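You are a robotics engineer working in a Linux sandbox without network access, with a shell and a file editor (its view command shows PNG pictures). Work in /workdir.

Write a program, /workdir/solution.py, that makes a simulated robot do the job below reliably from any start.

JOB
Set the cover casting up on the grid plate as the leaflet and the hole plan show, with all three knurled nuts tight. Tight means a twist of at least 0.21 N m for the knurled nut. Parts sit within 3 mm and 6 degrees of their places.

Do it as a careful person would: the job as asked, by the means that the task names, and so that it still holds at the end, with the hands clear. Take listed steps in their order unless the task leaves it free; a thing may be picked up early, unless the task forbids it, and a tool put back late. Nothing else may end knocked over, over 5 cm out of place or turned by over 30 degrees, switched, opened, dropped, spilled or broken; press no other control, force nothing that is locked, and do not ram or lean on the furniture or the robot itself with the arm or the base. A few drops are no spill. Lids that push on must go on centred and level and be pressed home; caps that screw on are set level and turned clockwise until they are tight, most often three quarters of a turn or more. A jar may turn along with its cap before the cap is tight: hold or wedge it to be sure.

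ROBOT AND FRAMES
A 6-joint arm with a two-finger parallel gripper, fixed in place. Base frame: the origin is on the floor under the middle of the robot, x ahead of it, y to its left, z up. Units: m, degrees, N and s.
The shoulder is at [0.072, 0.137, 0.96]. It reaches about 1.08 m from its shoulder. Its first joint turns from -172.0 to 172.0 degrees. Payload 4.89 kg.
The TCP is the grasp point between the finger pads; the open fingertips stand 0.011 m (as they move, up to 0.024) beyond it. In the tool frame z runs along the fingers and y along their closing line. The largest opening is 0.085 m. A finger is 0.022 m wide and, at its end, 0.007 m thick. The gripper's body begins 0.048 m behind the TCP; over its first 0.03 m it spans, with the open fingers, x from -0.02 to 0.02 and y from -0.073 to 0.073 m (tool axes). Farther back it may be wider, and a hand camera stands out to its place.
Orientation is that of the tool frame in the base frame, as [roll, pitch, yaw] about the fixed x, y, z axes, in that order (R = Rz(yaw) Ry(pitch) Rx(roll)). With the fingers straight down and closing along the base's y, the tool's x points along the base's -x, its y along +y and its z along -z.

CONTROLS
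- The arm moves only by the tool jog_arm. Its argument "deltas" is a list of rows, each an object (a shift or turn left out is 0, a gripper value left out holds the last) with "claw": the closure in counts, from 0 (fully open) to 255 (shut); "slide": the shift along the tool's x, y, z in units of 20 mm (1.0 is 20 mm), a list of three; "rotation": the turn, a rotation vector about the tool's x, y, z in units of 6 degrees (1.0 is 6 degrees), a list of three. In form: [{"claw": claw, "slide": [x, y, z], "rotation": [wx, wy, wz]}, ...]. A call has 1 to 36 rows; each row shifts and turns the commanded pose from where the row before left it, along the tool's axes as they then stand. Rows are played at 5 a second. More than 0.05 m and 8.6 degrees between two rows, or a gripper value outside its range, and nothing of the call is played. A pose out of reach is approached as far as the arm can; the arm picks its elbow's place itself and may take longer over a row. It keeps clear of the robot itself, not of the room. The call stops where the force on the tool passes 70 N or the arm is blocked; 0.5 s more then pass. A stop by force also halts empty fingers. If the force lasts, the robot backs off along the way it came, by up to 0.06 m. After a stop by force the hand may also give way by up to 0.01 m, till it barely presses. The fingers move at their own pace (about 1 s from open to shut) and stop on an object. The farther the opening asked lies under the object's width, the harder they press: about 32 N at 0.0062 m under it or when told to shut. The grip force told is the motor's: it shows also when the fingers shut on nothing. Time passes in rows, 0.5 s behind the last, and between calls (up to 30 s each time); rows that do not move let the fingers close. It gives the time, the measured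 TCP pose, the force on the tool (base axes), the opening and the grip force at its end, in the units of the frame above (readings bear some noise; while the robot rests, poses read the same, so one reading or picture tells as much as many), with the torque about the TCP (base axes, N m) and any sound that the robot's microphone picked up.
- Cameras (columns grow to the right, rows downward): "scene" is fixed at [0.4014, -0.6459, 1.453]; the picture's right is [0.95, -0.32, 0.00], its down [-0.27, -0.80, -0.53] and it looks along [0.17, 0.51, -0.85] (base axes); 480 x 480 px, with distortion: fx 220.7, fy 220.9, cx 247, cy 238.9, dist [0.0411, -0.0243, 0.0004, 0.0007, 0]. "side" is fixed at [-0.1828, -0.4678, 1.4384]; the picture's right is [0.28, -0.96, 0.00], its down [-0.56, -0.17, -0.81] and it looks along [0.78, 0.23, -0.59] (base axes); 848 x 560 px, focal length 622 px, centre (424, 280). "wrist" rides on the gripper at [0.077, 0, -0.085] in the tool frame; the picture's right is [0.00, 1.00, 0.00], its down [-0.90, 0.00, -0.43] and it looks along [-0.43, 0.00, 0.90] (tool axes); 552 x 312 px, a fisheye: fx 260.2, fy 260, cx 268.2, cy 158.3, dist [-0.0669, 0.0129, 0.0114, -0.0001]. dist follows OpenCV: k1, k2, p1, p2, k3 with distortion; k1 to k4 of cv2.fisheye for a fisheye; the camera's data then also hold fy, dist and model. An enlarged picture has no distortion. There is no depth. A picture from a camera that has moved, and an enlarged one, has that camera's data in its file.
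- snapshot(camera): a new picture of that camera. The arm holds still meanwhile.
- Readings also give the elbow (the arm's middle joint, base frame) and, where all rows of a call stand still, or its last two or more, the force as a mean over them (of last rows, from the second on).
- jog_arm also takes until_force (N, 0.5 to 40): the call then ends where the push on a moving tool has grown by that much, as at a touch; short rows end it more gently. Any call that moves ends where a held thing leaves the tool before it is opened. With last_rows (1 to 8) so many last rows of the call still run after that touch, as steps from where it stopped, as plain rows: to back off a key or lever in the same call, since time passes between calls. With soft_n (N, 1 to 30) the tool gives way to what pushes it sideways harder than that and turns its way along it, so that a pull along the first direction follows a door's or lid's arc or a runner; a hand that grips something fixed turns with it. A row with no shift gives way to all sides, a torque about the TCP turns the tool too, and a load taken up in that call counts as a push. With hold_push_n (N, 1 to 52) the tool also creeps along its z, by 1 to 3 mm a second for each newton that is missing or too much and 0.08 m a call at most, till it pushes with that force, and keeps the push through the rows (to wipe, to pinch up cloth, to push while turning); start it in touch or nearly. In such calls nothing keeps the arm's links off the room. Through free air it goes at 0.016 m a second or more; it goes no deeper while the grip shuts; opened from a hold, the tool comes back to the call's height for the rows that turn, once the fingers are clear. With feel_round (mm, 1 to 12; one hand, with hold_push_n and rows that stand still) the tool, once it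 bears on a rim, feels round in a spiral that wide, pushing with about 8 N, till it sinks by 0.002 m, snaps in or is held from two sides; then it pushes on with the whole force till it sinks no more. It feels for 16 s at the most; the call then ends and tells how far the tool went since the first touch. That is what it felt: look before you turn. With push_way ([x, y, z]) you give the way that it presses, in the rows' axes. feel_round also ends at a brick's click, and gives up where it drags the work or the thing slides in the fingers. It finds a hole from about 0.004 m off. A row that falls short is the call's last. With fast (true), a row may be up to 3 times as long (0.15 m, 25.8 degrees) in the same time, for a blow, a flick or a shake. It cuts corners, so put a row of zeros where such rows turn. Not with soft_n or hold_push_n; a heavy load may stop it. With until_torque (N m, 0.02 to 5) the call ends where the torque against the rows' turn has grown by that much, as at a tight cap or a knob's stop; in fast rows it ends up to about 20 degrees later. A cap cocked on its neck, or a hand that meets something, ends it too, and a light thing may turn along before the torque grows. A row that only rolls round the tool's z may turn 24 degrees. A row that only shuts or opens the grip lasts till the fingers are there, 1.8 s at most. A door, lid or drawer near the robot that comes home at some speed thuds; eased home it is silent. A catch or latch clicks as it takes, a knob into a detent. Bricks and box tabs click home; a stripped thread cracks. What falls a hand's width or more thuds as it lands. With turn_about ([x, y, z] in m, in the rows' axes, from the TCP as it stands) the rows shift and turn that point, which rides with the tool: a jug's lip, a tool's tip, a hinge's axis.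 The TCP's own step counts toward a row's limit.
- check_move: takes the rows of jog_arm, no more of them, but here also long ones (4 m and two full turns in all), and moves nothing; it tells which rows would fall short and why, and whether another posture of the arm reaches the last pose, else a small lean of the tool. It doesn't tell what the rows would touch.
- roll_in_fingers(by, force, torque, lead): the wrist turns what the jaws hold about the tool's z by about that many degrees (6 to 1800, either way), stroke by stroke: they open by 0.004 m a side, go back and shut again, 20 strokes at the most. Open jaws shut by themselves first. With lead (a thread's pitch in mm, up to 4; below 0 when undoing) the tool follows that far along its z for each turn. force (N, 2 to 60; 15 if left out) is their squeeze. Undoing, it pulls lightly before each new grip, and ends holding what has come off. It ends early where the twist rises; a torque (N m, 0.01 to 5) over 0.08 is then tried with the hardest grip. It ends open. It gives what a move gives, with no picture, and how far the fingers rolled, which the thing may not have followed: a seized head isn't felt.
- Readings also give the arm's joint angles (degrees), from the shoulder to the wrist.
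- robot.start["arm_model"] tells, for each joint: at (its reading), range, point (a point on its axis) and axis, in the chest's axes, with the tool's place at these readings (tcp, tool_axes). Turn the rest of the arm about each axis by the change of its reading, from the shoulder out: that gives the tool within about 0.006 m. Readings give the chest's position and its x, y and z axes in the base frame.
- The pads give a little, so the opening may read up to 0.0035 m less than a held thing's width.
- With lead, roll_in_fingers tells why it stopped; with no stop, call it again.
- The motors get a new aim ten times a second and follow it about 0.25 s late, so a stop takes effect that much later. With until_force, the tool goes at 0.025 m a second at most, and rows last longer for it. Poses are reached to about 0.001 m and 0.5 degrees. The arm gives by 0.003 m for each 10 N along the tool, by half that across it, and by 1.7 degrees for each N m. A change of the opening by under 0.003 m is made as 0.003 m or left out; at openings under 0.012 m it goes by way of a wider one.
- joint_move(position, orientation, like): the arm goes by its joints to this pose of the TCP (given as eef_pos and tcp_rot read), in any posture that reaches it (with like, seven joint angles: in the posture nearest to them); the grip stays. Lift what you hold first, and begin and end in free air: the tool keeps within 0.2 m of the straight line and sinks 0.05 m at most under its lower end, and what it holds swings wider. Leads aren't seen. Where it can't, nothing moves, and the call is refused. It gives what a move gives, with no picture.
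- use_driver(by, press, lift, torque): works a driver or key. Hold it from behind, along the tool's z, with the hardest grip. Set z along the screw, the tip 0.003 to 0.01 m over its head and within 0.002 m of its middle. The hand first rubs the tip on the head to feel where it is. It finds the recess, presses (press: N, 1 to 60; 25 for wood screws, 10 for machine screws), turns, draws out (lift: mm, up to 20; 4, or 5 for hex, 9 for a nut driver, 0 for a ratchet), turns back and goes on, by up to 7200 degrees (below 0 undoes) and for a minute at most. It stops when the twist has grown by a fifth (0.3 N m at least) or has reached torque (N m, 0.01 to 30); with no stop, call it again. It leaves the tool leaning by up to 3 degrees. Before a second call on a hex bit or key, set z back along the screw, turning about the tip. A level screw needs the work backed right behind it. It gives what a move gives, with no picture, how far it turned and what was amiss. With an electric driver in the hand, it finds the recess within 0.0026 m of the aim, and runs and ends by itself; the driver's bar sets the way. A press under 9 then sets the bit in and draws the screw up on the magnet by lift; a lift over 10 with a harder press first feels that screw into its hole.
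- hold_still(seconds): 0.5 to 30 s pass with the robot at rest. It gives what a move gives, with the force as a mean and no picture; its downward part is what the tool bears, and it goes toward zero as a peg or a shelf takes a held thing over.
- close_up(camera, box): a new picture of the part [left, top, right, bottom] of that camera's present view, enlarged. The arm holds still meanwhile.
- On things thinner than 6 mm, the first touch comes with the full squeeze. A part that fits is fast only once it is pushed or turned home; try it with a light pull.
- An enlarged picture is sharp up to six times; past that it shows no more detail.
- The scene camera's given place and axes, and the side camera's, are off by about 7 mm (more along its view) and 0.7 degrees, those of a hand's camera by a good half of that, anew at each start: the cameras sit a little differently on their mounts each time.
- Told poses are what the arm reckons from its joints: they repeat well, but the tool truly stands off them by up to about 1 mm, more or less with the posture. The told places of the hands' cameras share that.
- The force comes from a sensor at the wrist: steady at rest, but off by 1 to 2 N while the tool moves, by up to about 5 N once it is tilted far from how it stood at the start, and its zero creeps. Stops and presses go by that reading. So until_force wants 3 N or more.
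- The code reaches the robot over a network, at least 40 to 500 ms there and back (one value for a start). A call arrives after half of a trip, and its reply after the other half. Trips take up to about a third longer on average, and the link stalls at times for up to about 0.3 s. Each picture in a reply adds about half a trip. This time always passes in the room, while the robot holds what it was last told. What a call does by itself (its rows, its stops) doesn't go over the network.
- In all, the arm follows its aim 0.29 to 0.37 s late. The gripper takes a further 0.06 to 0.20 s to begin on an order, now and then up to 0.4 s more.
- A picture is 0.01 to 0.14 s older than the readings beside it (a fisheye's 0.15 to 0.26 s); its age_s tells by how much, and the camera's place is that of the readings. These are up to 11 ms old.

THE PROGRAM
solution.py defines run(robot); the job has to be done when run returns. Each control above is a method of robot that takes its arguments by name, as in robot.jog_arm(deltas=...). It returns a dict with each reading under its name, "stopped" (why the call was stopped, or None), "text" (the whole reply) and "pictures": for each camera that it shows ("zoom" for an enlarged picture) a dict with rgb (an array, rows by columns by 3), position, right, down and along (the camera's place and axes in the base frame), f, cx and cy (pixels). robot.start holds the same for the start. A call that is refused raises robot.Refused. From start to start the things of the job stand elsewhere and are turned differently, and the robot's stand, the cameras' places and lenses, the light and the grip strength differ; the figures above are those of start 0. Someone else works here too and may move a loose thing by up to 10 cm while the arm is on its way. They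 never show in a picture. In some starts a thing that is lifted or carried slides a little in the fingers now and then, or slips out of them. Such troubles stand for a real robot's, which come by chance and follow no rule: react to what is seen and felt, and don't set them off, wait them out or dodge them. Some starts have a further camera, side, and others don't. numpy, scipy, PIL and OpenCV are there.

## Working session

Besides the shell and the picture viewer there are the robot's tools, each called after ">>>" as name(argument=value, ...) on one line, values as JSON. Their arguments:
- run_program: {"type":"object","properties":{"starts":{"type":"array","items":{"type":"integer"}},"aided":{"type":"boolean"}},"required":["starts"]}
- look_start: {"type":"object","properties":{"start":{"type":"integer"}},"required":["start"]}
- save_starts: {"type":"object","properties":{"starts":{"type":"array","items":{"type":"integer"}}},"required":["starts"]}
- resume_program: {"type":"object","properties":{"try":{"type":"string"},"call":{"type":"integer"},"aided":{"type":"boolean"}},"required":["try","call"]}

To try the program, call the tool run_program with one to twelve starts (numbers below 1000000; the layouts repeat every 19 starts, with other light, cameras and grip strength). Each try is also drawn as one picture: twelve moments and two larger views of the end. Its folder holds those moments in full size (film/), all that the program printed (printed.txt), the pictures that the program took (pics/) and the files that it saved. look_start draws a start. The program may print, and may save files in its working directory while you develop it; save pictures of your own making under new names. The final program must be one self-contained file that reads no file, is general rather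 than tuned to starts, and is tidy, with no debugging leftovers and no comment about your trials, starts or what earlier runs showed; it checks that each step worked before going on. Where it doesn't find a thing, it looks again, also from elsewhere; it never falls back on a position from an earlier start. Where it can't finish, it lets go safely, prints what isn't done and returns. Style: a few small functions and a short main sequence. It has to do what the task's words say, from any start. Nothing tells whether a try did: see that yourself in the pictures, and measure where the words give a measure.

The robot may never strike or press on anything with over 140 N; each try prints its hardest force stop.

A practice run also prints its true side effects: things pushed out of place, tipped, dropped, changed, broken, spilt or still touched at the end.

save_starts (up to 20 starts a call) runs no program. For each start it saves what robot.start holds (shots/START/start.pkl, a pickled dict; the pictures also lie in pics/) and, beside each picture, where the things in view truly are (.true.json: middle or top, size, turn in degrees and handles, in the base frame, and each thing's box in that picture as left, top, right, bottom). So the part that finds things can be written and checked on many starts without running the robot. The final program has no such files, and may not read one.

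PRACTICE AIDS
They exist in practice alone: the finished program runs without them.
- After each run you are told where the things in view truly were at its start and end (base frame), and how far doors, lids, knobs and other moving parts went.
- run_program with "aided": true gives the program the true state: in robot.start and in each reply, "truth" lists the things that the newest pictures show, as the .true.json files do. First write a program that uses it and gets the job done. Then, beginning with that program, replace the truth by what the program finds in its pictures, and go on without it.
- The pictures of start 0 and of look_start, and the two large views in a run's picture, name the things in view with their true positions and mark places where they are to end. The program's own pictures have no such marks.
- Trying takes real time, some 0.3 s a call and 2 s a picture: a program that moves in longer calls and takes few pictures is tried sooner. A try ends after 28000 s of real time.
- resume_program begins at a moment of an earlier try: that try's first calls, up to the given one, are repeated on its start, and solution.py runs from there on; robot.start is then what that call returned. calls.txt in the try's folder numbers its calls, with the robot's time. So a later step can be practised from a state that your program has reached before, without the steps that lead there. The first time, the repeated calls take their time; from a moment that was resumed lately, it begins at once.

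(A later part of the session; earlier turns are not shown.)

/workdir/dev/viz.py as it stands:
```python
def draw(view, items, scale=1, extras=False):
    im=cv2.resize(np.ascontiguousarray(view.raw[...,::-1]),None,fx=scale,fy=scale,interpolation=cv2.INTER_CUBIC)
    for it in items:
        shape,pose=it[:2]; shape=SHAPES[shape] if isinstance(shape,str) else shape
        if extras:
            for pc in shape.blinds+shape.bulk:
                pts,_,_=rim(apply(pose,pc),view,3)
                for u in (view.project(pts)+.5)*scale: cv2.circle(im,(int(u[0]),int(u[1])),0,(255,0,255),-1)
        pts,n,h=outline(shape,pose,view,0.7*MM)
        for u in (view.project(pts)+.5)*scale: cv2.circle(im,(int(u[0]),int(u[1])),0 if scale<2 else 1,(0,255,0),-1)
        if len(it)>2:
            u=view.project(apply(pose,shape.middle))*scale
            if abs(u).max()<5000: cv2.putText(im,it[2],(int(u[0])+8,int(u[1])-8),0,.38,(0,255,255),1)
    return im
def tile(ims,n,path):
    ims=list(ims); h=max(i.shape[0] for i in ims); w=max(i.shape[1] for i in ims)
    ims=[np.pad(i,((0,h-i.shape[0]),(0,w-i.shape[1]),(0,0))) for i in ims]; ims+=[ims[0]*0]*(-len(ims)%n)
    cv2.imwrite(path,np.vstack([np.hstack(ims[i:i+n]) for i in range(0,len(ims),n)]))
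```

```bash
cd /workdir/dev; cat p9_job.py tail.py build.py rep.py
```

```text
# ---------------------------------------------------------------- the job

# The set-up sheet's steps: the part, its hole, and its height (mm) and turn on the plate.
STEPS = ([("button", name, -12, 0) for name in ("C1", "E1", "D3")]
         + [("dowel", name, -12, 0) for name in ("C3", "E2")]
         + [("heel", name, -12, 0) for name in ("A1", "G1", "D5")]
         + [("casting", "D2", 20, 0)]
         + [("clamp", name, 30, yaw) for name, yaw in zip(STUDS, (0, 180, -90))]
         + [("washer", name, 42, 0) for name in STUDS]
         + [("nut", name, 49, 0) for name in STUDS]
         + [("ball", "G5", -12, 0)])
# How far above its seat a part first meets its hole, pin or stud.
ENTRY = {"casting": 15 * MM, "clamp": 28 * MM, "washer": 16 * MM, "nut": 9 * MM, **dict.fromkeys(PEGS, 12 * MM)}
NUT_TORQUE, NUT_LEAD = 0.35, 1.25
ATTEMPTS = 7


class Job:
    """Looking, fetching and setting down."""

    def __init__(self, robot):
        self.arm = Arm(robot)
        self.eye = Eye(self.arm)
        self.bench = None
        self.held = self.in_hand = None   # the thing in the fingers, and its pose in the tool's frame
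        self.off_centre = []              # how far along the closing line the camera saw held things

    # ---- looking

    def get_bearings(self):
        """Finds the plate, the camera's true seat and everything on the bench."""
        plate, close = find_plate(self.arm, self.eye), []
        for yaw, lean in ((80, 0), (0, 20), (-80, 0)):
            self.arm.move(self.eye.aimed(plate[:3, 3], 0.26, fingers_down(heading(plate[:3, 1]) + yaw) @ turn(y=lean)))
            close.append(self.eye.shoot(plate[:3, 3], 0.13))
        set_white(self.eye, close[1], plate)
        self.bench = Bench(solve_mount(self.eye, plate, close))
        wide = self.overview()
        self.bench = Bench(solve_mount(self.eye, self.bench.plate, close + wide[1:-1]))
        self.bench.take_stock(wide)

    def overview(self, attempt=0):
        """Pictures of the whole bench from a row of places high above it; each attempt has its own row."""
        plate, views = self.bench.plate, []
        way = np.sign(apply(inverse(plate), self.arm.pose[:3, 3])[0]) or 1
        for x in way * np.linspace(0.42, -0.42, 5 + attempt % 3):
            self.travel(self.arm.within_reach(plate @ shift(x, 0.06 * (attempt % 2) - 0.013, 0.29) @ fingers_down(90)), 0.085)
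            views.append(self.eye.shoot(apply(plate, [x, -0.03, 0]), 0.27))
        return views

    def look_at(self, thing):
        return self.eye.shoot(thing.middle, thing.shape.radius + 0.035)

    def confirm(self, thing):
        """Fits a resting thing anew from where the hand is; tells whether it is still in its place."""
        view = self.look_at(thing)
        _, rough = match(thing.shape, thing.pose, [view], [view.colours[thing.shape.colour]], 2 * MM, 8)
        pose, quality = refit(thing.kind, thing.pose, [view])
        if quality < 0.5 or not alike(rough, pose, 6 * MM, 10):
            return False
        thing.pose = pose
        return True

    def is_home(self, thing):
        """Looks whether a part sits at its place; from other sides too, if the first look leaves doubt."""
        for yaw in (None, -50, 50):
            if yaw is not None:
                attitude = fingers_down(heading(self.bench.plate[:3, 1]) + yaw)
                self.travel(self.arm.within_reach(self.eye.aimed(thing.middle, 0.24, attitude)))
            pose, quality = refit(thing.kind, thing.pose, [self.look_at(thing)])
            if quality > 0.45 and alike(pose, thing.pose, 2.2 * MM, 4):
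                return True
        return False

    # ---- moving

    def travel(self, goal, opening=None):
        """Goes up, across clear of the studs and the cards, and down to the goal."""
        plate, room = self.bench.plate, Room(self.arm, self.bench, without=self.held)
        load = apply(self.in_hand, self.held.shape.corners) if self.held else [[0, 0, 0.025]]
        for lift, draw in ((0.075, 0.0), (0.075, 0.07), (0.13, 0.12), (0.22, 0.15)):
            ends = [raised(pose, max(plate[2, 3] + lift - apply(pose, load)[:, 2].min(), 0)) for pose in (self.arm.pose, goal)]
            drawn = [shift(*-np.clip(apply(inverse(plate), pose[:3, 3])[1] + 0.05, 0, draw) * plate[:3, 1]) @ pose for pose in ends]
            way = [ends[0], *(drawn if draw else []), ends[1]]
            if all(room.clearance(pose, max(opening or 0, self.arm.opening)) > 0.5 * MM
                   and room.tree.query(apply(pose, load))[0].min() > 5 * MM for pose in self.arm.path(way, 0.02)[1:]):
                self.arm.move(*way, opening=opening)
                if not alike(self.arm.pose, goal, 5 * MM, 2):
                    self.arm.move(goal)
                return
        raise Trouble("no clear way was found")

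    def pick(self, plan):
        """Looks at the part once more from just above it, grips it and lifts it."""
        thing, grip, planned = plan.thing, plan.grip, plan.thing.pose
        self.travel(raised(plan.take, 0.07), grip.width + PLAY)
        if not self.confirm(thing):
            raise Trouble(f"the {thing.kind} is not where it was")
        take = thing.pose @ inverse(planned) @ plan.take @ shift(y=-np.median(self.off_centre or [0]))
        self.arm.move(raised(take, 0.045))
        if not self.arm.feel_to(take, 5, stride=4 * MM):
            self.arm.set_opening(0)
        if not (self.arm.gripping and -4.5 * MM < self.arm.opening - grip.width < 2 * MM):
            self.bench.failures.append(take)
            raise Trouble(f"the fingers did not get round the {thing.kind}")
        self.held, self.in_hand = thing, inverse(grip.pose)
        self.arm.move(raised(self.arm.pose, 0.03), stride=0.01)

    def see_load(self):
        """Finds how the part now sits in the fingers, and gives the picture."""
        hand, shape = self.arm.pose, self.held.shape
        view = self.eye.shoot(apply(hand @ self.in_hand, [0, 0, 0]), shape.radius + 0.04)
        slack = (2, 0.7, 2, 0.5, 3, 0.1 if self.held.kind in ROUND else 1)
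        pose, quality = fit(shape, hand @ self.in_hand, [view], slack, axes=hand)
        if quality < 0.4 or not self.arm.gripping:
            raise Trouble(f"the {self.held.kind} is not in the fingers as it was")
        self.held.pose, self.in_hand = pose, inverse(hand) @ pose
        return view

    def line_up(self, plan):
        """Holds the part over its place and sees how both truly stand; gives the tool's pose with the part home."""
        kind, gripped = self.held.kind, inverse(plan.grip.pose)
        self.travel(raised(plan.put, ENTRY[kind] + (0.022 if kind in PEGS else 0.014)))
        plate, _ = self.bench.plate_seen(self.see_load())
        self.off_centre.append(apply(self.in_hand, self.held.shape.middle)[1] - apply(gripped, self.held.shape.middle)[1])
        return plate @ inverse(self.bench.plate) @ plan.put @ gripped @ inverse(self.in_hand)

    def seat(self, home, entry):
        """Lowers the part home, feeling round for the hole if it lands on a rim; tells whether it got there."""
        self.arm.move(raised(home, entry + 4 * MM))
        self.arm.feel_to(raised(home, -2.5 * MM), 8)
        if self.arm.pose[2, 3] - home[2, 3] > 3.5 * MM and self.arm.gripping:
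            self.arm.jog([{"slide": [0, 0, 0]}] * 5, hold_push_n=10, feel_round=4, push_way=(-self.arm.pose[2, :3]).tolist())
        return self.arm.pose[2, 3] - home[2, 3] < 3.5 * MM

    def screw_down(self, home, entry):
        """Sets a nut on its stud and turns it until it is tight; tells whether it is."""
        self.arm.move(raised(home, entry + 4 * MM))
        self.arm.feel_to(home, 4, stride=1 * MM)
        for _ in range(5):
            stopped = self.arm.roll(by=1800, force=20, torque=NUT_TORQUE, lead=NUT_LEAD)
            if stopped:
                return "torque asked" in stopped
        return False

    def let_go(self, width):
        self.arm.set_opening(max(width + PLAY, self.arm.opening))
        self.held = None
        self.arm.move(raised(self.arm.pose, 0.05), stride=0.015)

    def put_down(self, tool):
        """Lowers the held part until the bench bears it."""
        self.travel(raised(tool, 0.02))
        self.arm.feel_to(raised(tool, -4 * MM), 4)
        self.held.pose = tool @ self.in_hand
        self.let_go(self.arm.opening + 2 * MM)

    def put_home(self, plan):
        """Sets the held part in its place, lets go and checks that it sits there."""
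        thing = self.held
        for _ in range(3):
            if (self.screw_down if thing.kind == "nut" else self.seat)(self.line_up(plan), ENTRY[thing.kind]):
                break
            if not self.arm.gripping:
                raise Trouble(f"the {thing.kind} left the fingers")
        else:
            self.bench.failures.append(plan.put)
            raise Trouble(f"the {thing.kind} does not go home")
        self.let_go(plan.grip.width)
        thing.pose = plan.put @ inverse(plan.grip.pose)
        if not self.is_home(thing):
            raise Trouble(f"the {thing.kind} does not sit in its place")
        thing.loose = False

    def free_hand(self):
        """Lays down whatever the hand holds on an open spot, and rises."""
        if self.held and self.arm.gripping:
            self.arm.move(raised(self.arm.pose, 0.035), stride=0.01)
            room, grip = Room(self.arm, self.bench, without=self.held), Grip(inverse(self.in_hand), self.arm.opening, 0)
            tools = (room.best_spin(self.held.kind, spot, grip)[1] for spot in self.bench.open_spots(self.held))
            tool = next((tool for tool in tools if tool is not None), None)
            if tool is not None:
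                return self.put_down(tool)
        self.let_go(self.arm.opening if self.arm.gripping else 0)

    def fetch(self, kind, goal):
        """Picks up the handiest part of a kind, first moving it or its neighbours if no grip would serve."""
        for _ in range(4):
            if not self.bench.loose(kind):
                raise Trouble(f"no {kind} was found")
            plans = (plan_move(self.arm, self.bench, thing, goal, upright_grips(kind)) for thing in self.bench.loose(kind))
            direct = min(filter(None, plans), key=lambda plan: plan.cost, default=None)
            plan = direct or plan_room(self.arm, self.bench, kind, goal)
            if plan is None:
                break
            self.pick(plan)
            if direct:
                return plan
            self.put_down(plan.put)
        raise Trouble(f"there is no room to grip the {kind}")

    def install(self, kind, name, height, yaw):
        """Does one step of the sheet, starting over with a new look round whenever something goes wrong."""
        goal = self.bench.plate @ shift(*np.multiply([*grid_place(name).values(), height], MM)) @ turn(z=yaw)
        for attempt in range(ATTEMPTS):
            try:
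                if attempt:
                    self.free_hand()
                    self.bench.take_stock(self.overview(attempt))
                return self.put_home(self.fetch(kind, goal))
            except Trouble as trouble:
                print(f"{kind} for {name}: {trouble}")
        raise Trouble(f"the {kind} could not be set at {name}")


def run(robot):
    job, to_do = Job(robot), list(STEPS)
    try:
        job.get_bearings()
        while to_do:
            job.install(*to_do[0])
            to_do.pop(0)
        print("The casting is set up and its three nuts are tight.")
    except Trouble as trouble:
        print(f"Stopped: {trouble}. Not done:", ", ".join(f"{kind} at {name}" for kind, name, *_ in to_do))
        job.free_hand()
    job.arm.move(job.arm.within_reach(raised(job.arm.pose, 0.12)))


# ======== development wrapper
import pickle, sys, time, traceback
exec(open("/workdir/dev/viz.py").read())
LOG = open("log.txt", "w", buffering=1)
def say(*a): print(*a, file=LOG)
class Rec:
    def __init__(s, robot): s.robot=robot; s.start=robot.start; s.Refused=robot.Refused; s.n=0; s.last=robot.start; s.pics=[]
    def __getattr__(s, name):
        def call(**k):
            r=getattr(s.robot,name)(**k); s.n+=1
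            if name=="close_up":
                z=r["pictures"]["zoom"]; z["n"]=s.n; s.pics.append((s.n,z,s.last.get("gripper_width"))); return r
            if name=="check_move": return r
            s.last=r
            o={a:b for a,b in k.items() if a!="deltas"}
            say(f"  #{s.n} t={r['t']:.0f} {name} rows={len(k.get('deltas',[]))} {o if o else ''} pos={r['eef_pos']} F={r['wrist_force']} T={r['torque']} w={r['gripper_width']} g={r['grip_force']} stop={r['stopped']}")
            if name!="jog_arm" or "feel_round" in k or "sound" in r["text"].lower(): say("     ",[l for l in r["text"].split("\n") if l.split(":")[0] not in ("t","eef_pos","tcp_rot","wrist_force","mean force","torque","gripper_width","grip_force","joint angles","elbow","chest position","chest axes")])
            return r
        return call
_fit=fit; _View=View.__init__
def _init(self,picture,eye): _View(self,picture,eye); self.n=picture.get("n",0); self.drawn=[]
View.__init__=_init
def fit(shape,pose,views,slack,search=4*MM,axes=np.eye(4)):
    p,q=_fit(shape,pose,views,slack,search,axes)
    if len(views)==1 and JOB and JOB[0].bench is not None and len(JOB[0].bench.things)>1:
        v=views[0]; kind=next((k for k,x in SHAPES.items() if x is shape),"plate"); A=axes[:3,:3]
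        d=(apply(p,shape.middle)-apply(pose,shape.middle))@A*1000; r=rotation_vector(p@inverse(pose))@A
        say(f"  fit #{v.n} {kind} q={q:.2f} d={d.round(1)} r={r.round(1)}")
        v.drawn.append((shape,p)); cv2.imwrite(f"fit{v.n:03d}.jpg",draw(v,v.drawn))
    return p,q
JOB=[]; _job=Job.__init__
def _jinit(self,robot): _job(self,robot); JOB.append(self)
Job.__init__=_jinit
def _trace(cls,name,show):
    f=getattr(cls,name)
    def g(self,*a,**k):
        say(name,show(self,*a,**k))
        try: return f(self,*a,**k)
        except Trouble as e: say("  TROUBLE in",name,":",e); raise
    setattr(cls,name,g)
def _rel(p): return np.round(apply(inverse(JOB[0].bench.plate),p)*1000)
_trace(Job,"pick",lambda s,p,*a,**k:f"{p.thing.kind} at {_rel(p.thing.middle)} cost {p.cost:.1f} lean {angle(p.take[:3,2],-UP):.0f}/{angle(p.put[:3,2],-UP):.0f}")
_trace(Job,"line_up",lambda s,p,*a,**k:f"to {_rel((p.put@inverse(p.grip.pose))[:3,3])}")
_trace(Job,"seat",lambda s,h,*a,**k:f"home {h[:3,3].round(4)}")
_trace(Job,"screw_down",lambda s,h,*a,**k:f"home {h[:3,3].round(4)}")
_trace(Job,"put_down",lambda s,h,*a,**k:f"at {_rel(h[:3,3])}")
_trace(Job,"free_hand",lambda s,*a,**k:"")
_trace(Job,"install",lambda s,*a,**k:f"======== {a}")
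_print=print
def print(*a,**k):
    _print(*a,**k)
    if "file" not in k: _print("PRINT",*a,file=LOG)
_match=match
def match(shape,pose,views,images,cell,span):
    sc,p=_match(shape,pose,views,images,cell,span)
    if len(views)==1: say(f"  match {sc:.2f} d={((p-pose)[:2,3]*1000).round()}")
    return sc,p
_stock=Bench.take_stock
def _take(self,views,*a,**k):
    _stock(self,views,*a,**k)
    say("stock:"," ".join(f"{t.kind}{_rel(t.middle)[:2]}{'L' if abs(t.pose[2,2])<.7 else ''}" for t in self.things if t.loose or t.kind in FURNITURE))
    tile([draw(v,[(t.kind,t.pose) for t in self.things]) for v in views],3,f"stock{views[0].n:03d}.jpg")
Bench.take_stock=_take
_run=run
def run(robot):
    rec=Rec(robot)
    try: _run(rec)
    except Exception: say(traceback.format_exc()); print(traceback.format_exc()[-600:])
    j=JOB[0]
    pickle.dump(dict(pics=rec.pics,start={k:v for k,v in robot.start.items() if k!="pictures"},wrist=robot.start["pictures"]["wrist"],
        correction=j.eye.correction,balance=j.eye.balance,things=[(t.kind,t.pose,t.loose) for t in j.bench.things] if j.bench else None),open("log.pkl","wb"))
import glob,sys
s="".join(open(f).read() for f in sorted(glob.glob("/workdir/dev/p[0-9]*_*.py")))
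if sys.argv[1]!="final": s+=open("/workdir/dev/tail.py").read()
for extra in sys.argv[2:]: s+=open(extra).read()
compile(s,"solution.py","exec"); open("/workdir/solution.py","w").write(s); print(len(s.splitlines()),"lines")
import sys,glob,re
for d in sorted(glob.glob(f"/workdir/runs/{sys.argv[1]}_start*"),key=lambda p:int(p.split("start")[1])):
    L=open(d+"/log.txt").read().split("\n"); t=[re.search(r" t=(\d+)",l) for l in L]; t=[int(m.group(1)) for m in t if m]
    last=None; ev=[]
    for l in L:
        m=re.match(r"  #(\d+)",l)
        if m: last=m.group(1)
        if l.startswith("PRINT"): ev.append(f"#{last} {l[6:150]}")
        if l.startswith("put_down"): ev.append(f"#{last} {l}")
        if "feel_round" in l and m: ev.append(f"#{last} FEEL")
        if "Error" in l: ev.append(l)
        m2=re.match(r"  fit #(\d+) (\w+) q=([\d.]+) d=\[(.*?)\] r=\[(.*?)\]",l)
        if m2:
            dd=[float(x) for x in m2.group(4).split()]; rr=[float(x) for x in m2.group(5).split()]
            if (float(m2.group(3))<0.55 and m2.group(2)!="plate") or max(map(abs,dd))>3 or max(map(abs,rr))>5: ev.append(f"fit#{m2.group(1)} {m2.group(2)} q{m2.group(3)} {dd} {rr}")
    print(d.split("/")[-1],f"t={t[-1]}"); [print("    ",e) for e in ev]
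```

```bash
cd /workdir/dev; python3 rep.py 008; cat viz.py data.py
```

```text
008_start0 t=1164
     fit#89 dowel q0.88 [-3.3, -0.7, 3.6] [0.1, -0.8, -0.0]
     #157 clamp for B1: the fingers did not get round the clamp
     fit#222 washer q0.49 [1.3, -0.6, 0.0] [-0.1, -2.8, -0.0]
     fit#236 washer q0.54 [4.0, -0.6, -1.9] [-0.0, -1.0, -0.0]
     #320 The casting is set up and its three nuts are tight.
008_start1 t=1346
     #87 dowel for E2: stopped in row 6: the held thing left the tool; the commanded pose is now the measured one
     #88 put_down at [210.  80.  17.]
     #89 dowel for E2: stopped in row 14: the held thing left the tool; the commanded pose is now the measured one
     #112 put_down at [210.  80.   6.]
     fit#120 dowel q1.00 [3.7, 2.5, 0.1] [0.5, -0.7, 0.3]
     #167 put_down at [210. 100.   6.]
     fit#212 clamp q0.85 [-0.0, -0.4, 4.6] [-0.0, 1.5, -0.1]
     #310 nut for F1: the fingers did not get round the nut
     #372 The casting is set up and its three nuts are tight.
008_start2 t=1170
     fit#203 washer q0.49 [-0.3, 0.6, 0.1] [-0.1, 0.3, 0.0]
     fit#217 washer q0.41 [-1.3, -1.9, 1.4] [-0.3, -0.2, -0.0]
     #301 The casting is set up and its three nuts are tight.
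008_start3 t=618
     #57 put_down at [-136.  170.    5.]
     #69 button for D3: stopped in row 6: the held thing left the tool; the commanded pose is now the measured one
     fit#86 button q0.32 [0.1, -0.1, -0.1] [-0.2, 2.7, 3.5]
     #85 button for D3: the button is not where it was
     fit#105 button q0.47 [-2.1, -0.7, -0.1] [-0.0, 0.0, 0.0]
     #104 button for D3: the button is not where it was
     #116 button for D3: there is no room to grip the button
     fit#134 button q0.50 [-3.2, -1.7, -0.0] [-0.0, 0.0, 0.0]
     fit#141 button q0.55 [3.1, 1.9, -3.5] [0.0, -6.8, -0.0]
     #144 FEEL
     fit#147 button q0.52 [-2.7, -0.3, 2.8] [-0.1, -1.5, -0.0]
     #150 FEEL
     #156 FEEL
     #156 button for D3: the button does not go home
     #157 put_down at [-137.  169.   17.]
     fit#179 button q0.59 [2.0, 0.3, 0.4] [3.2, -16.3, 0.1]
     #178 button for D3: the button is not where it was
     fit#194 button q0.51 [-1.0, -0.5, -0.2] [-1.4, -2.3, -2.1]
     #198 put_down at [-140.  172.    6.]
     fit#206 button q0.58 [0.6, 2.2, 0.6] [-8.6, -11.5, 2.0]
     #205 button for D3: the button is not where it was
     #205 Stopped: the button could not be set at D3. Not done: button at D3, dowel at C3, dowel at E2, heel at A1, heel at G1, heel at D5, casting at D2,
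008_start4 t=1192
     #26 button for C1: the fingers did not get round the button
     fit#80 button q0.69 [-3.3, -0.8, 2.1] [0.5, 0.4, -0.0]
     fit#125 heel q0.80 [-1.3, -1.3, 3.1] [-0.5, 2.5, 0.0]
     #323 The casting is set up and its three nuts are tight.
008_start5 t=1103
     #303 The casting is set up and its three nuts are tight.
008_start6 t=21
     #11 Stopped: a move fell short. Not done: button at C1, button at E1, button at D3, dowel at C3, dowel at E2, heel at A1, heel at G1, heel at D5, ca
     #13  job.free_hand()
008_start8 t=1235
     #217 washer for F1: stopped in row 5: the held thing left the tool; the commanded pose is now the measured one
     #284 nut for F1: stopped in row 6: the held thing left the tool; the commanded pose is now the measured one
     #339 put_down at [213. -62.   4.]
     fit#354 ball q0.70 [2.9, 0.9, -0.9] [0.0, 14.9, -0.0]
     #357 FEEL
     #359 The casting is set up and its three nuts are tight.
008_start13 t=460
     fit#44 button q0.71 [2.7, 1.2, -2.7] [-0.5, -5.4, -0.0]
     fit#51 button q0.31 [-0.3, -0.5, -0.1] [-0.0, -0.0, -0.0]
     #50 button for D3: the button is not where it was
     fit#67 button q0.30 [-0.1, -0.8, -0.1] [0.0, -0.0, -0.0]
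     #66 button for D3: the button is not where it was
     fit#85 button q0.26 [-0.2, -0.8, -0.1] [0.0, -0.0, -0.0]
     #84 button for D3: the button is not where it was
     fit#99 button q0.31 [0.1, -1.4, -0.1] [0.0, -0.0, -0.0]
     #98 button for D3: the button is not where it was
     fit#115 button q0.26 [0.1, -0.4, -0.1] [0.0, -0.0, -0.0]
     #114 button for D3: the button is not where it was
     fit#133 button q0.27 [0.0, -0.7, -0.1] [-0.0, -0.0, -0.0]
     #132 button for D3: the button is not where it was
     fit#147 button q0.30 [0.0, -1.0, -0.1] [0.0, -0.0, 0.0]
     #146 button for D3: the button is not where it was
     #146 Stopped: the button could not be set at D3. Not done: button at D3, dowel at C3, dowel at E2, heel at A1, heel at G1, heel at D5, casting at D2,
008_start15 t=1240
     #130 put_down at [190. 136.   5.]
     fit#145 heel q0.80 [-1.5, -0.0, 4.1] [1.0, -3.1, 0.1]
     #201 clamp for D4: stopped in row 5: the held thing left the tool; the commanded pose is now the measured one
     fit#238 washer q0.48 [-0.5, -0.8, -0.3] [0.0, 1.2, 0.0]
     fit#252 washer q0.48 [0.9, 0.3, 1.0] [-0.4, -0.1, -0.0]
     #336 The casting is set up and its three nuts are tight.
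def draw(view, items, scale=1, extras=False):
    im=cv2.resize(np.ascontiguousarray(view.raw[...,::-1]),None,fx=scale,fy=scale,interpolation=cv2.INTER_CUBIC)
    for it in items:
        shape,pose=it[:2]; shape=SHAPES[shape] if isinstance(shape,str) else shape
        if extras:
            for pc in shape.blinds+shape.bulk:
                pts,_,_=rim(apply(pose,pc),view,3)
                for u in (view.project(pts)+.5)*scale: cv2.circle(im,(int(u[0]),int(u[1])),0,(255,0,255),-1)
        pts,n,h=outline(shape,pose,view,0.7*MM)
        for u in (view.project(pts)+.5)*scale: cv2.circle(im,(int(u[0]),int(u[1])),0 if scale<2 else 1,(0,255,0),-1)
        if len(it)>2:
            u=view.project(apply(pose,shape.middle))*scale
            if abs(u).max()<5000: cv2.putText(im,it[2],(int(u[0])+8,int(u[1])-8),0,.38,(0,255,255),1)
    return im
def tile(ims,n,path):
    ims=list(ims); h=max(i.shape[0] for i in ims); w=max(i.shape[1] for i in ims)
    ims=[np.pad(i,((0,h-i.shape[0]),(0,w-i.shape[1]),(0,0))) for i in ims]; ims+=[ims[0]*0]*(-len(ims)%n)
    cv2.imwrite(path,np.vstack([np.hstack(ims[i:i+n]) for i in range(0,len(ims),n)]))
import pickle, json, types, glob
for f in sorted(glob.glob("/workdir/dev/p[0-9]_*.py")):
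    exec(compile(open(f).read(),f,"exec"))
STARTS=[0,1,2,3,5,8,13,15,18]
def load(s,run="006"):
    d=pickle.load(open(f"/workdir/runs/{run}_start{s}/log.pkl","rb"))
    st=dict(d["start"]); st["pictures"]={"wrist":d["wrist"]}
    arm=Arm(types.SimpleNamespace(start=st)); eye=Eye(arm)
    return d,arm,eye
def truth(s): return json.load(open(f"/workdir/shots/{s%19}/pics/000_side.true.json"))["things"]
exec(open("/workdir/dev/viz.py").read())
def prepared(s):
    d,arm,eye=load(s)
    cal=[View(z,eye) for z in d['log'] if z['tag']=='cal']
    wide=[View(z,eye) for z in d['log'] if z['tag']=='wide']
    p=plate_fitted(cal[0]); p=solve_mount(eye,p,cal); p=solve_mount(eye,p,cal+wide[1:4]); set_white(eye,cal[0],p)
    eye.cal=cal
    return arm,eye,p,wide
```

```bash
cd /workdir/runs/008_start3; ls . film | head -120; cat printed.txt
```

```text
.:
calls.txt
film
film.png
fit023.jpg
fit030.jpg
fit035.jpg
fit038.jpg
fit045.jpg
fit050.jpg
fit053.jpg
fit065.jpg
fit086.jpg
fit105.jpg
fit134.jpg
fit141.jpg
fit147.jpg
fit153.jpg
fit179.jpg
fit194.jpg
fit206.jpg
log.pkl
log.txt
pics
printed.txt
solution.py
stock012.jpg
stock073.jpg
stock090.jpg
stock109.jpg
stock121.jpg
stock164.jpg
stock183.jpg

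film:
00_0s.png
01_24s.png
02_69s.png
03_89s.png
04_112s.png
05_138s.png
06_166s.png
07_223s.png
08_298s.png
09_416s.png
10_491s.png
11_618s.png
button for D3: stopped in row 6: the held thing left the tool; the commanded pose is now the measured one
button for D3: the button is not where it was
button for D3: the button is not where it was
button for D3: there is no room to grip the button
button for D3: the button does not go home
button for D3: the button is not where it was
button for D3: the button is not where it was
Stopped: the button could not be set at D3. Not done: button at D3, dowel at C3, dowel at E2, heel at A1, heel at G1, heel at D5, casting at D2, clamp at B1, clamp at F1, clamp at D4, washer at B1, washer at F1, washer at D4, nut at B1, nut at F1, nut at D4, ball at G5
```

```bash
cd /workdir/runs/008_start3; sed -n 60,135p log.txt | cut -c1-260
```

```text
  #54 t=133 jog_arm rows=3  pos=[0.7961, -0.2845, 0.8121] F=[0.5, 0.0, 1.4] T=[-0.01, 0.06, 0.01] w=0.0397 g=0.1 stop=None
  #55 t=137 jog_arm rows=14 {'until_force': 5} pos=[0.7955, -0.284, 0.7681] F=[0.6, -0.2, 1.6] T=[0.04, 0.1, 0.01] w=0.0397 g=0.0 stop=None
  #56 t=138 jog_arm rows=1  pos=[0.7955, -0.284, 0.7683] F=[0.6, -0.1, 2.1] T=[0.03, 0.08, 0.01] w=0.032 g=24.7 stop=None
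  #57 t=140 jog_arm rows=6  pos=[0.7961, -0.2845, 0.7978] F=[1.3, 0.3, 0.1] T=[-0.02, 0.2, 0.0] w=0.032 g=25.3 stop=None
put_down at [-136.  170.    5.]
  #58 t=146 jog_arm rows=27  pos=[0.8573, -0.3791, 0.8643] F=[0.2, 0.0, 0.7] T=[0.0, 0.03, -0.01] w=0.032 g=25.7 stop=None
  #59 t=148 jog_arm rows=4  pos=[0.8573, -0.3793, 0.787] F=[0.9, 0.6, 0.7] T=[-0.09, 0.13, 0.02] w=0.032 g=24.9 stop=None
  #60 t=152 jog_arm rows=18 {'until_force': 4} pos=[0.8574, -0.3793, 0.7685] F=[1.0, -1.1, 2.1] T=[0.12, 0.12, 0.01] w=0.032 g=24.7 stop=stopped in row 16: the force on the tool changed by as much as was asked; the commanded pose now lies on the row's line, as
  #61 t=153 jog_arm rows=1  pos=[0.8575, -0.3792, 0.7685] F=[1.3, 0.2, 0.9] T=[-0.02, 0.19, 0.0] w=0.0413 g=0.1 stop=None
  #62 t=155 jog_arm rows=6  pos=[0.8575, -0.3791, 0.8181] F=[1.2, 0.3, 0.6] T=[-0.05, 0.17, -0.01] w=0.0413 g=0.0 stop=None
pick button at [-140.  170.  -12.] cost 6.0 lean 35/55
  #63 t=160 jog_arm rows=19  pos=[0.8453, -0.3625, 0.8579] F=[2.0, 0.8, -0.7] T=[-0.19, 0.15, -0.19] w=0.0272 g=0.2 stop=None
  #64 t=161 jog_arm rows=3  pos=[0.8458, -0.3613, 0.8396] F=[3.4, -0.3, -0.6] T=[-0.05, 0.32, -0.17] w=0.0272 g=0.0 stop=None
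  match 0.94 d=[2. 2.]
  fit #65 button q=0.92 d=[2.  2.1 0. ] r=[-1.3  0.1  0.1]
  #66 t=163 jog_arm rows=3  pos=[0.8475, -0.3595, 0.8148] F=[2.4, 0.6, -0.1] T=[-0.15, 0.23, -0.19] w=0.0272 g=0.1 stop=None
  #67 t=166 jog_arm rows=14 {'until_force': 5} pos=[0.8471, -0.361, 0.7688] F=[2.2, 0.2, -0.3] T=[-0.1, 0.19, -0.14] w=0.0272 g=0.0 stop=None
  #68 t=168 jog_arm rows=1  pos=[0.8471, -0.361, 0.7689] F=[2.5, -0.1, -0.1] T=[-0.11, 0.22, -0.15] w=0.0192 g=24.8 stop=None
  #69 t=169 jog_arm rows=6  pos=[0.8471, -0.3609, 0.7998] F=[2.7, 0.6, -1.3] T=[-0.19, 0.2, -0.23] w=0.0 g=19.2 stop=stopped in row 6: the held thing left the tool; the commanded pose is now the measured one
  TROUBLE in pick : stopped in row 6: the held thing left the tool; the commanded pose is now the measured one
PRINT button for D3: stopped in row 6: the held thing left the tool; the commanded pose is now the measured one
free_hand 
  #70 t=171 jog_arm rows=1  pos=[0.8471, -0.3609, 0.7998] F=[2.4, 0.9, -1.6] T=[-0.25, 0.16, -0.24] w=0.008 g=0.1 stop=None
  #71 t=173 jog_arm rows=6  pos=[0.8465, -0.3608, 0.8503] F=[2.3, 0.4, -0.8] T=[-0.14, 0.18, -0.2] w=0.008 g=0.0 stop=None
  #72 t=176 jog_arm rows=11  pos=[0.891, -0.0832, 1.0522] F=[1.0, 0.1, 0.8] T=[-0.03, 0.13, -0.01] w=0.0848 g=0.1 stop=None
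  #74 t=178 jog_arm rows=6  pos=[0.8526, -0.2108, 1.053] F=[1.4, 0.8, 1.7] T=[-0.12, 0.23, -0.01] w=0.0848 g=0.1 stop=None
  #76 t=180 jog_arm rows=7  pos=[0.7325, -0.3291, 1.052] F=[1.5, -0.3, 0.3] T=[0.06, 0.22, 0.0] w=0.0848 g=0.1 stop=None
  #78 t=183 jog_arm rows=7  pos=[0.6143, -0.449, 1.052] F=[1.1, -0.1, 1.2] T=[0.02, 0.18, -0.02] w=0.0848 g=0.1 stop=None
  #80 t=185 jog_arm rows=7  pos=[0.4963, -0.5674, 1.0519] F=[0.7, 0.4, 0.8] T=[-0.06, 0.13, 0.0] w=0.0848 g=0.0 stop=None
  #82 t=188 jog_arm rows=7  pos=[0.3773, -0.687, 1.0501] F=[1.5, 0.2, 1.0] T=[-0.03, 0.21, 0.0] w=0.0848 g=0.0 stop=None
stock: sheet[136. 281.] plan[-307.  301.] rack[-300.  -25.] holder[ 345. -101.] casting[272.  78.] washer[ 346. -150.] washer[345. -50.] washer[ 346. -100.] clamp[ 120. -158.] clamp[   7. -180.] clamp[223. -89.] nut[438. -87.] nut[405.  53.] nut[414. 141.] hee
pick button at [-135.  120.  -12.] cost 4.1 lean 0/0
  #84 t=223 jog_arm rows=20  pos=[0.8323, -0.3424, 0.8634] F=[1.0, -0.5, 0.8] T=[0.07, 0.15, -0.01] w=0.0272 g=0.0 stop=None
  #85 t=225 jog_arm rows=3  pos=[0.8336, -0.3442, 0.8384] F=[1.1, -0.3, 2.0] T=[0.03, 0.16, 0.0] w=0.0272 g=0.0 stop=None
  match 0.50 d=[-10.   0.]
  fit #86 button q=0.32 d=[ 0.1 -0.1 -0.1] r=[-0.2  2.7  3.5]
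  TROUBLE in pick : the button is not where it was
PRINT button for D3: the button is not where it was
free_hand 
  #87 t=226 jog_arm rows=1  pos=[0.8336, -0.3442, 0.8385] F=[1.1, -0.3, 2.1] T=[0.02, 0.18, 0.0] w=0.0272 g=0.1 stop=None
  #88 t=228 jog_arm rows=6  pos=[0.8333, -0.3439, 0.8889] F=[0.8, -0.5, -0.2] T=[0.07, 0.13, -0.02] w=0.0272 g=0.0 stop=None
  #89 t=234 jog_arm rows=20  pos=[0.8979, -0.0471, 1.0518] F=[0.7, -1.4, 0.8] T=[0.2, 0.11, -0.01] w=0.0851 g=0.1 stop=None
  #91 t=236 jog_arm rows=6  pos=[0.8293, -0.1485, 1.053] F=[0.9, -0.3, 1.3] T=[0.03, 0.14, -0.01] w=0.0851 g=0.1 stop=None
  #93 t=238 jog_arm rows=7  pos=[0.73, -0.2473, 1.0525] F=[1.2, 0.4, 0.0] T=[-0.05, 0.19, -0.01] w=0.0851 g=0.0 stop=None
  #95 t=240 jog_arm rows=7  pos=[0.6316, -0.3465, 1.052] F=[1.4, 0.8, 0.5] T=[-0.12, 0.23, -0.02] w=0.0851 g=0.0 stop=None
  #97 t=243 jog_arm rows=7  pos=[0.5325, -0.4466, 1.0519] F=[1.7, 0.3, 1.3] T=[-0.06, 0.27, 0.0] w=0.0851 g=0.1 stop=None
  #99 t=245 jog_arm rows=7  pos=[0.4335, -0.5448, 1.0521] F=[1.6, 0.0, 1.5] T=[0.0, 0.24, 0.0] w=0.0851 g=0.0 stop=None
  #101 t=248 jog_arm rows=7  pos=[0.335, -0.6441, 1.0512] F=[0.4, 0.2, 1.1] T=[-0.02, 0.08, -0.02] w=0.0851 g=0.1 stop=None
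stock: sheet[136. 281.] plan[-307.  301.] rack[-300.  -25.] holder[ 345. -101.] casting[272.  78.] washer[ 345. -150.] washer[345. -50.] washer[ 345. -100.] clamp[223. -89.] clamp[   8. -180.] clamp[ 120. -158.] nut[438. -87.] nut[413. 140.] nut[405.  53.] hee
pick button at [-140.  120.   -7.] cost 1.7 lean 0/0
  #103 t=283 jog_arm rows=17  pos=[0.8258, -0.3418, 0.8623] F=[0.2, -0.2, 1.0] T=[0.02, 0.05, -0.01] w=0.0275 g=0.1 stop=None
  #104 t=284 jog_arm rows=3  pos=[0.8243, -0.3422, 0.8492] F=[0.3, -0.6, 1.7] T=[0.07, 0.05, -0.01] w=0.0275 g=0.1 stop=None
  match 0.85 d=[-2.  0.]
  fit #105 button q=0.47 d=[-2.1 -0.7 -0.1] r=[-0.  0.  0.]
  TROUBLE in pick : the button is not where it was
PRINT button for D3: the button is not where it was
free_hand 
  #106 t=285 jog_arm rows=1  pos=[0.8243, -0.3422, 0.8492] F=[0.6, -0.6, 1.8] T=[0.08, 0.08, -0.01] w=0.0275 g=0.0 stop=None
  #107 t=287 jog_arm rows=6  pos=[0.8243, -0.3421, 0.8987] F=[1.3, 0.3, 0.7] T=[-0.04, 0.19, -0.02] w=0.0275 g=0.0 stop=None
  #108 t=291 jog_arm rows=10  pos=[0.89, -0.083, 1.0537] F=[0.7, -0.8, 1.2] T=[0.11, 0.09, -0.02] w=0.0851 g=0.1 stop=None
  #110 t=293 jog_arm rows=7  pos=[0.8227, -0.2408, 1.0527] F=[0.9, 0.2, 0.6] T=[-0.03, 0.15, -0.01] w=0.0851 g=0.0 stop=None
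  #112 t=296 jog_arm rows=8  pos=[0.6737, -0.388, 1.0518] F=[1.2, 0.7, 0.4] T=[-0.09, 0.2, -0.02] w=0.0851 g=0.1 stop=None
  #114 t=298 jog_arm rows=8  pos=[0.5252, -0.5375, 1.0513] F=[1.7, 0.8, 0.5] T=[-0.09, 0.25, -0.01] w=0.0851 g=0.0 stop=None
  #116 t=301 jog_arm rows=8  pos=[0.3766, -0.6863, 1.0515] F=[1.7, -0.2, 0.8] T=[0.04, 0.27, -0.02] w=0.0851 g=0.1 stop=None
stock: sheet[136. 281.] plan[-307.  301.] rack[-300.  -25.] holder[ 345. -101.] casting[272.  78.] washer[ 346. -150.] washer[ 346. -100.] washer[346. -50.] clamp[224. -89.] clamp[ 121. -158.] clamp[   8. -180.] nut[405.  53.] nut[438. -87.] nut[414. 140.] hee
PRINT button for D3: there is no room to grip the button
free_hand 
  #118 t=332 jog_arm rows=1  pos=[0.3766, -0.6863, 1.0515] F=[1.5, -0.5, 1.0] T=[0.08, 0.22, -0.02] w=0.0851 g=0.0 stop=None
  #119 t=334 jog_arm rows=6  pos=[0.3769, -0.6865, 1.1015] F=[1.1, 0.2, 0.5] T=[-0.03, 0.16, -0.03] w=0.0851 g=0.1 stop=None
  #120 t=336 jog_arm rows=5  pos=[0.3347, -0.6438, 1.0513] F=[1.4, -0.5, 1.5] T=[0.07, 0.2, -0.01] w=0.0851 g=0.2 stop=None
  #122 t=338 jog_arm rows=7  pos=[0.454, -0.525, 1.0517] F=[1.6, -0.3, 0.1] T=[0.04, 0.21, -0.02] w=0.0851 g=0.1 stop=None
  #124 t=340 jog_arm rows=7  pos=[0.5723, -0.4061, 1.0518] F=[0.9, 0.0, 0.9] T=[0.0, 0.13, -0.02] w=0.0851 g=0.1 stop=None
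  #126 t=343 jog_arm rows=7  pos=[0.6903, -0.2874, 1.0529] F=[1.6, -0.5, 0.8] T=[0.07, 0.22, -0.02] w=0.0851 g=0.0 stop=None
  #128 t=345 jog_arm rows=7  pos=[0.8092, -0.1685, 1.0518] F=[1.4, -0.7, 0.9] T=[0.09, 0.19, -0.03] w=0.0851 g=0.1 stop=None
  #130 t=348 jog_arm rows=7  pos=[0.8984, -0.0473, 1.0535] F=[1.6, -0.3, 1.0] T=[0.03, 0.22, -0.02] w=0.0851 g=0.0 stop=None
stock: sheet[136. 281.] plan[-307.  301.] rack[-300.  -25.] holder[ 345. -101.] casting[272.  78.] washer[ 345. -150.] washer[345. -50.] washer[ 345. -100.] clamp[223. -89.] clamp[   7. -180.] clamp[ 120. -158.] nut[438. -87.] nut[413. 140.] nut[405.  53.] hee
```

View /workdir/runs/008_start3/film.png

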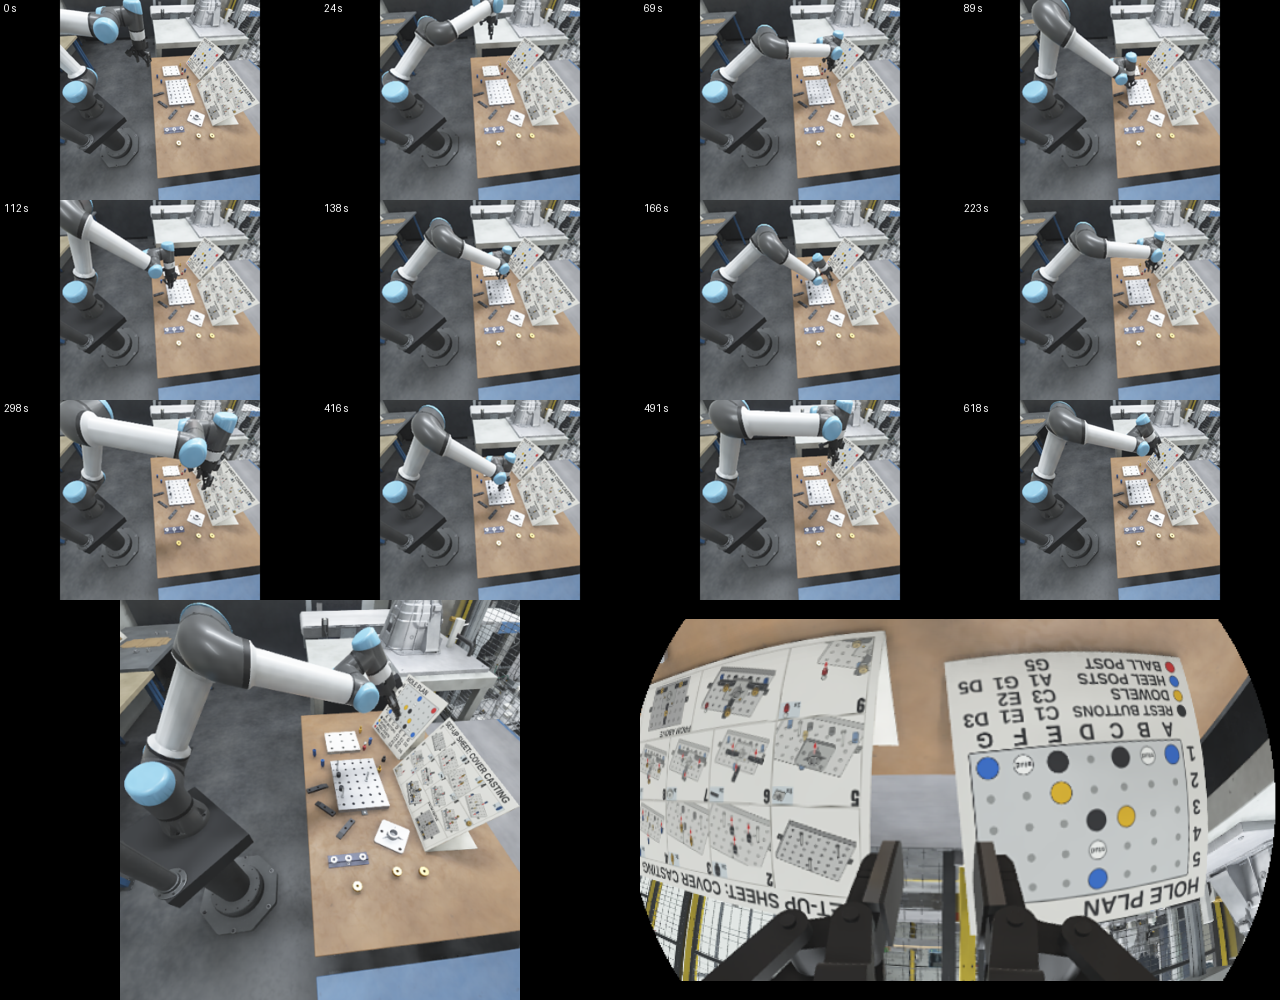

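```bash
cd /workdir/runs/008_start3; python3 -c "
import cv2,numpy as np
fs=['fit053','fit065','fit086','fit105','fit134','fit141','fit179','fit194','fit206']
ims=[cv2.resize(cv2.imread(f+'.jpg'),(480,480)) for f in fs]
for i,f in zip(ims,fs): cv2.putText(i,f,(5,20),0,.7,(0,255,255),2)
cv2.imwrite('/workdir/v/a.jpg',np.vstack([np.hstack(ims[i:i+3]) for i in (0,3,6)]))
"
```

```text
(no output)
```

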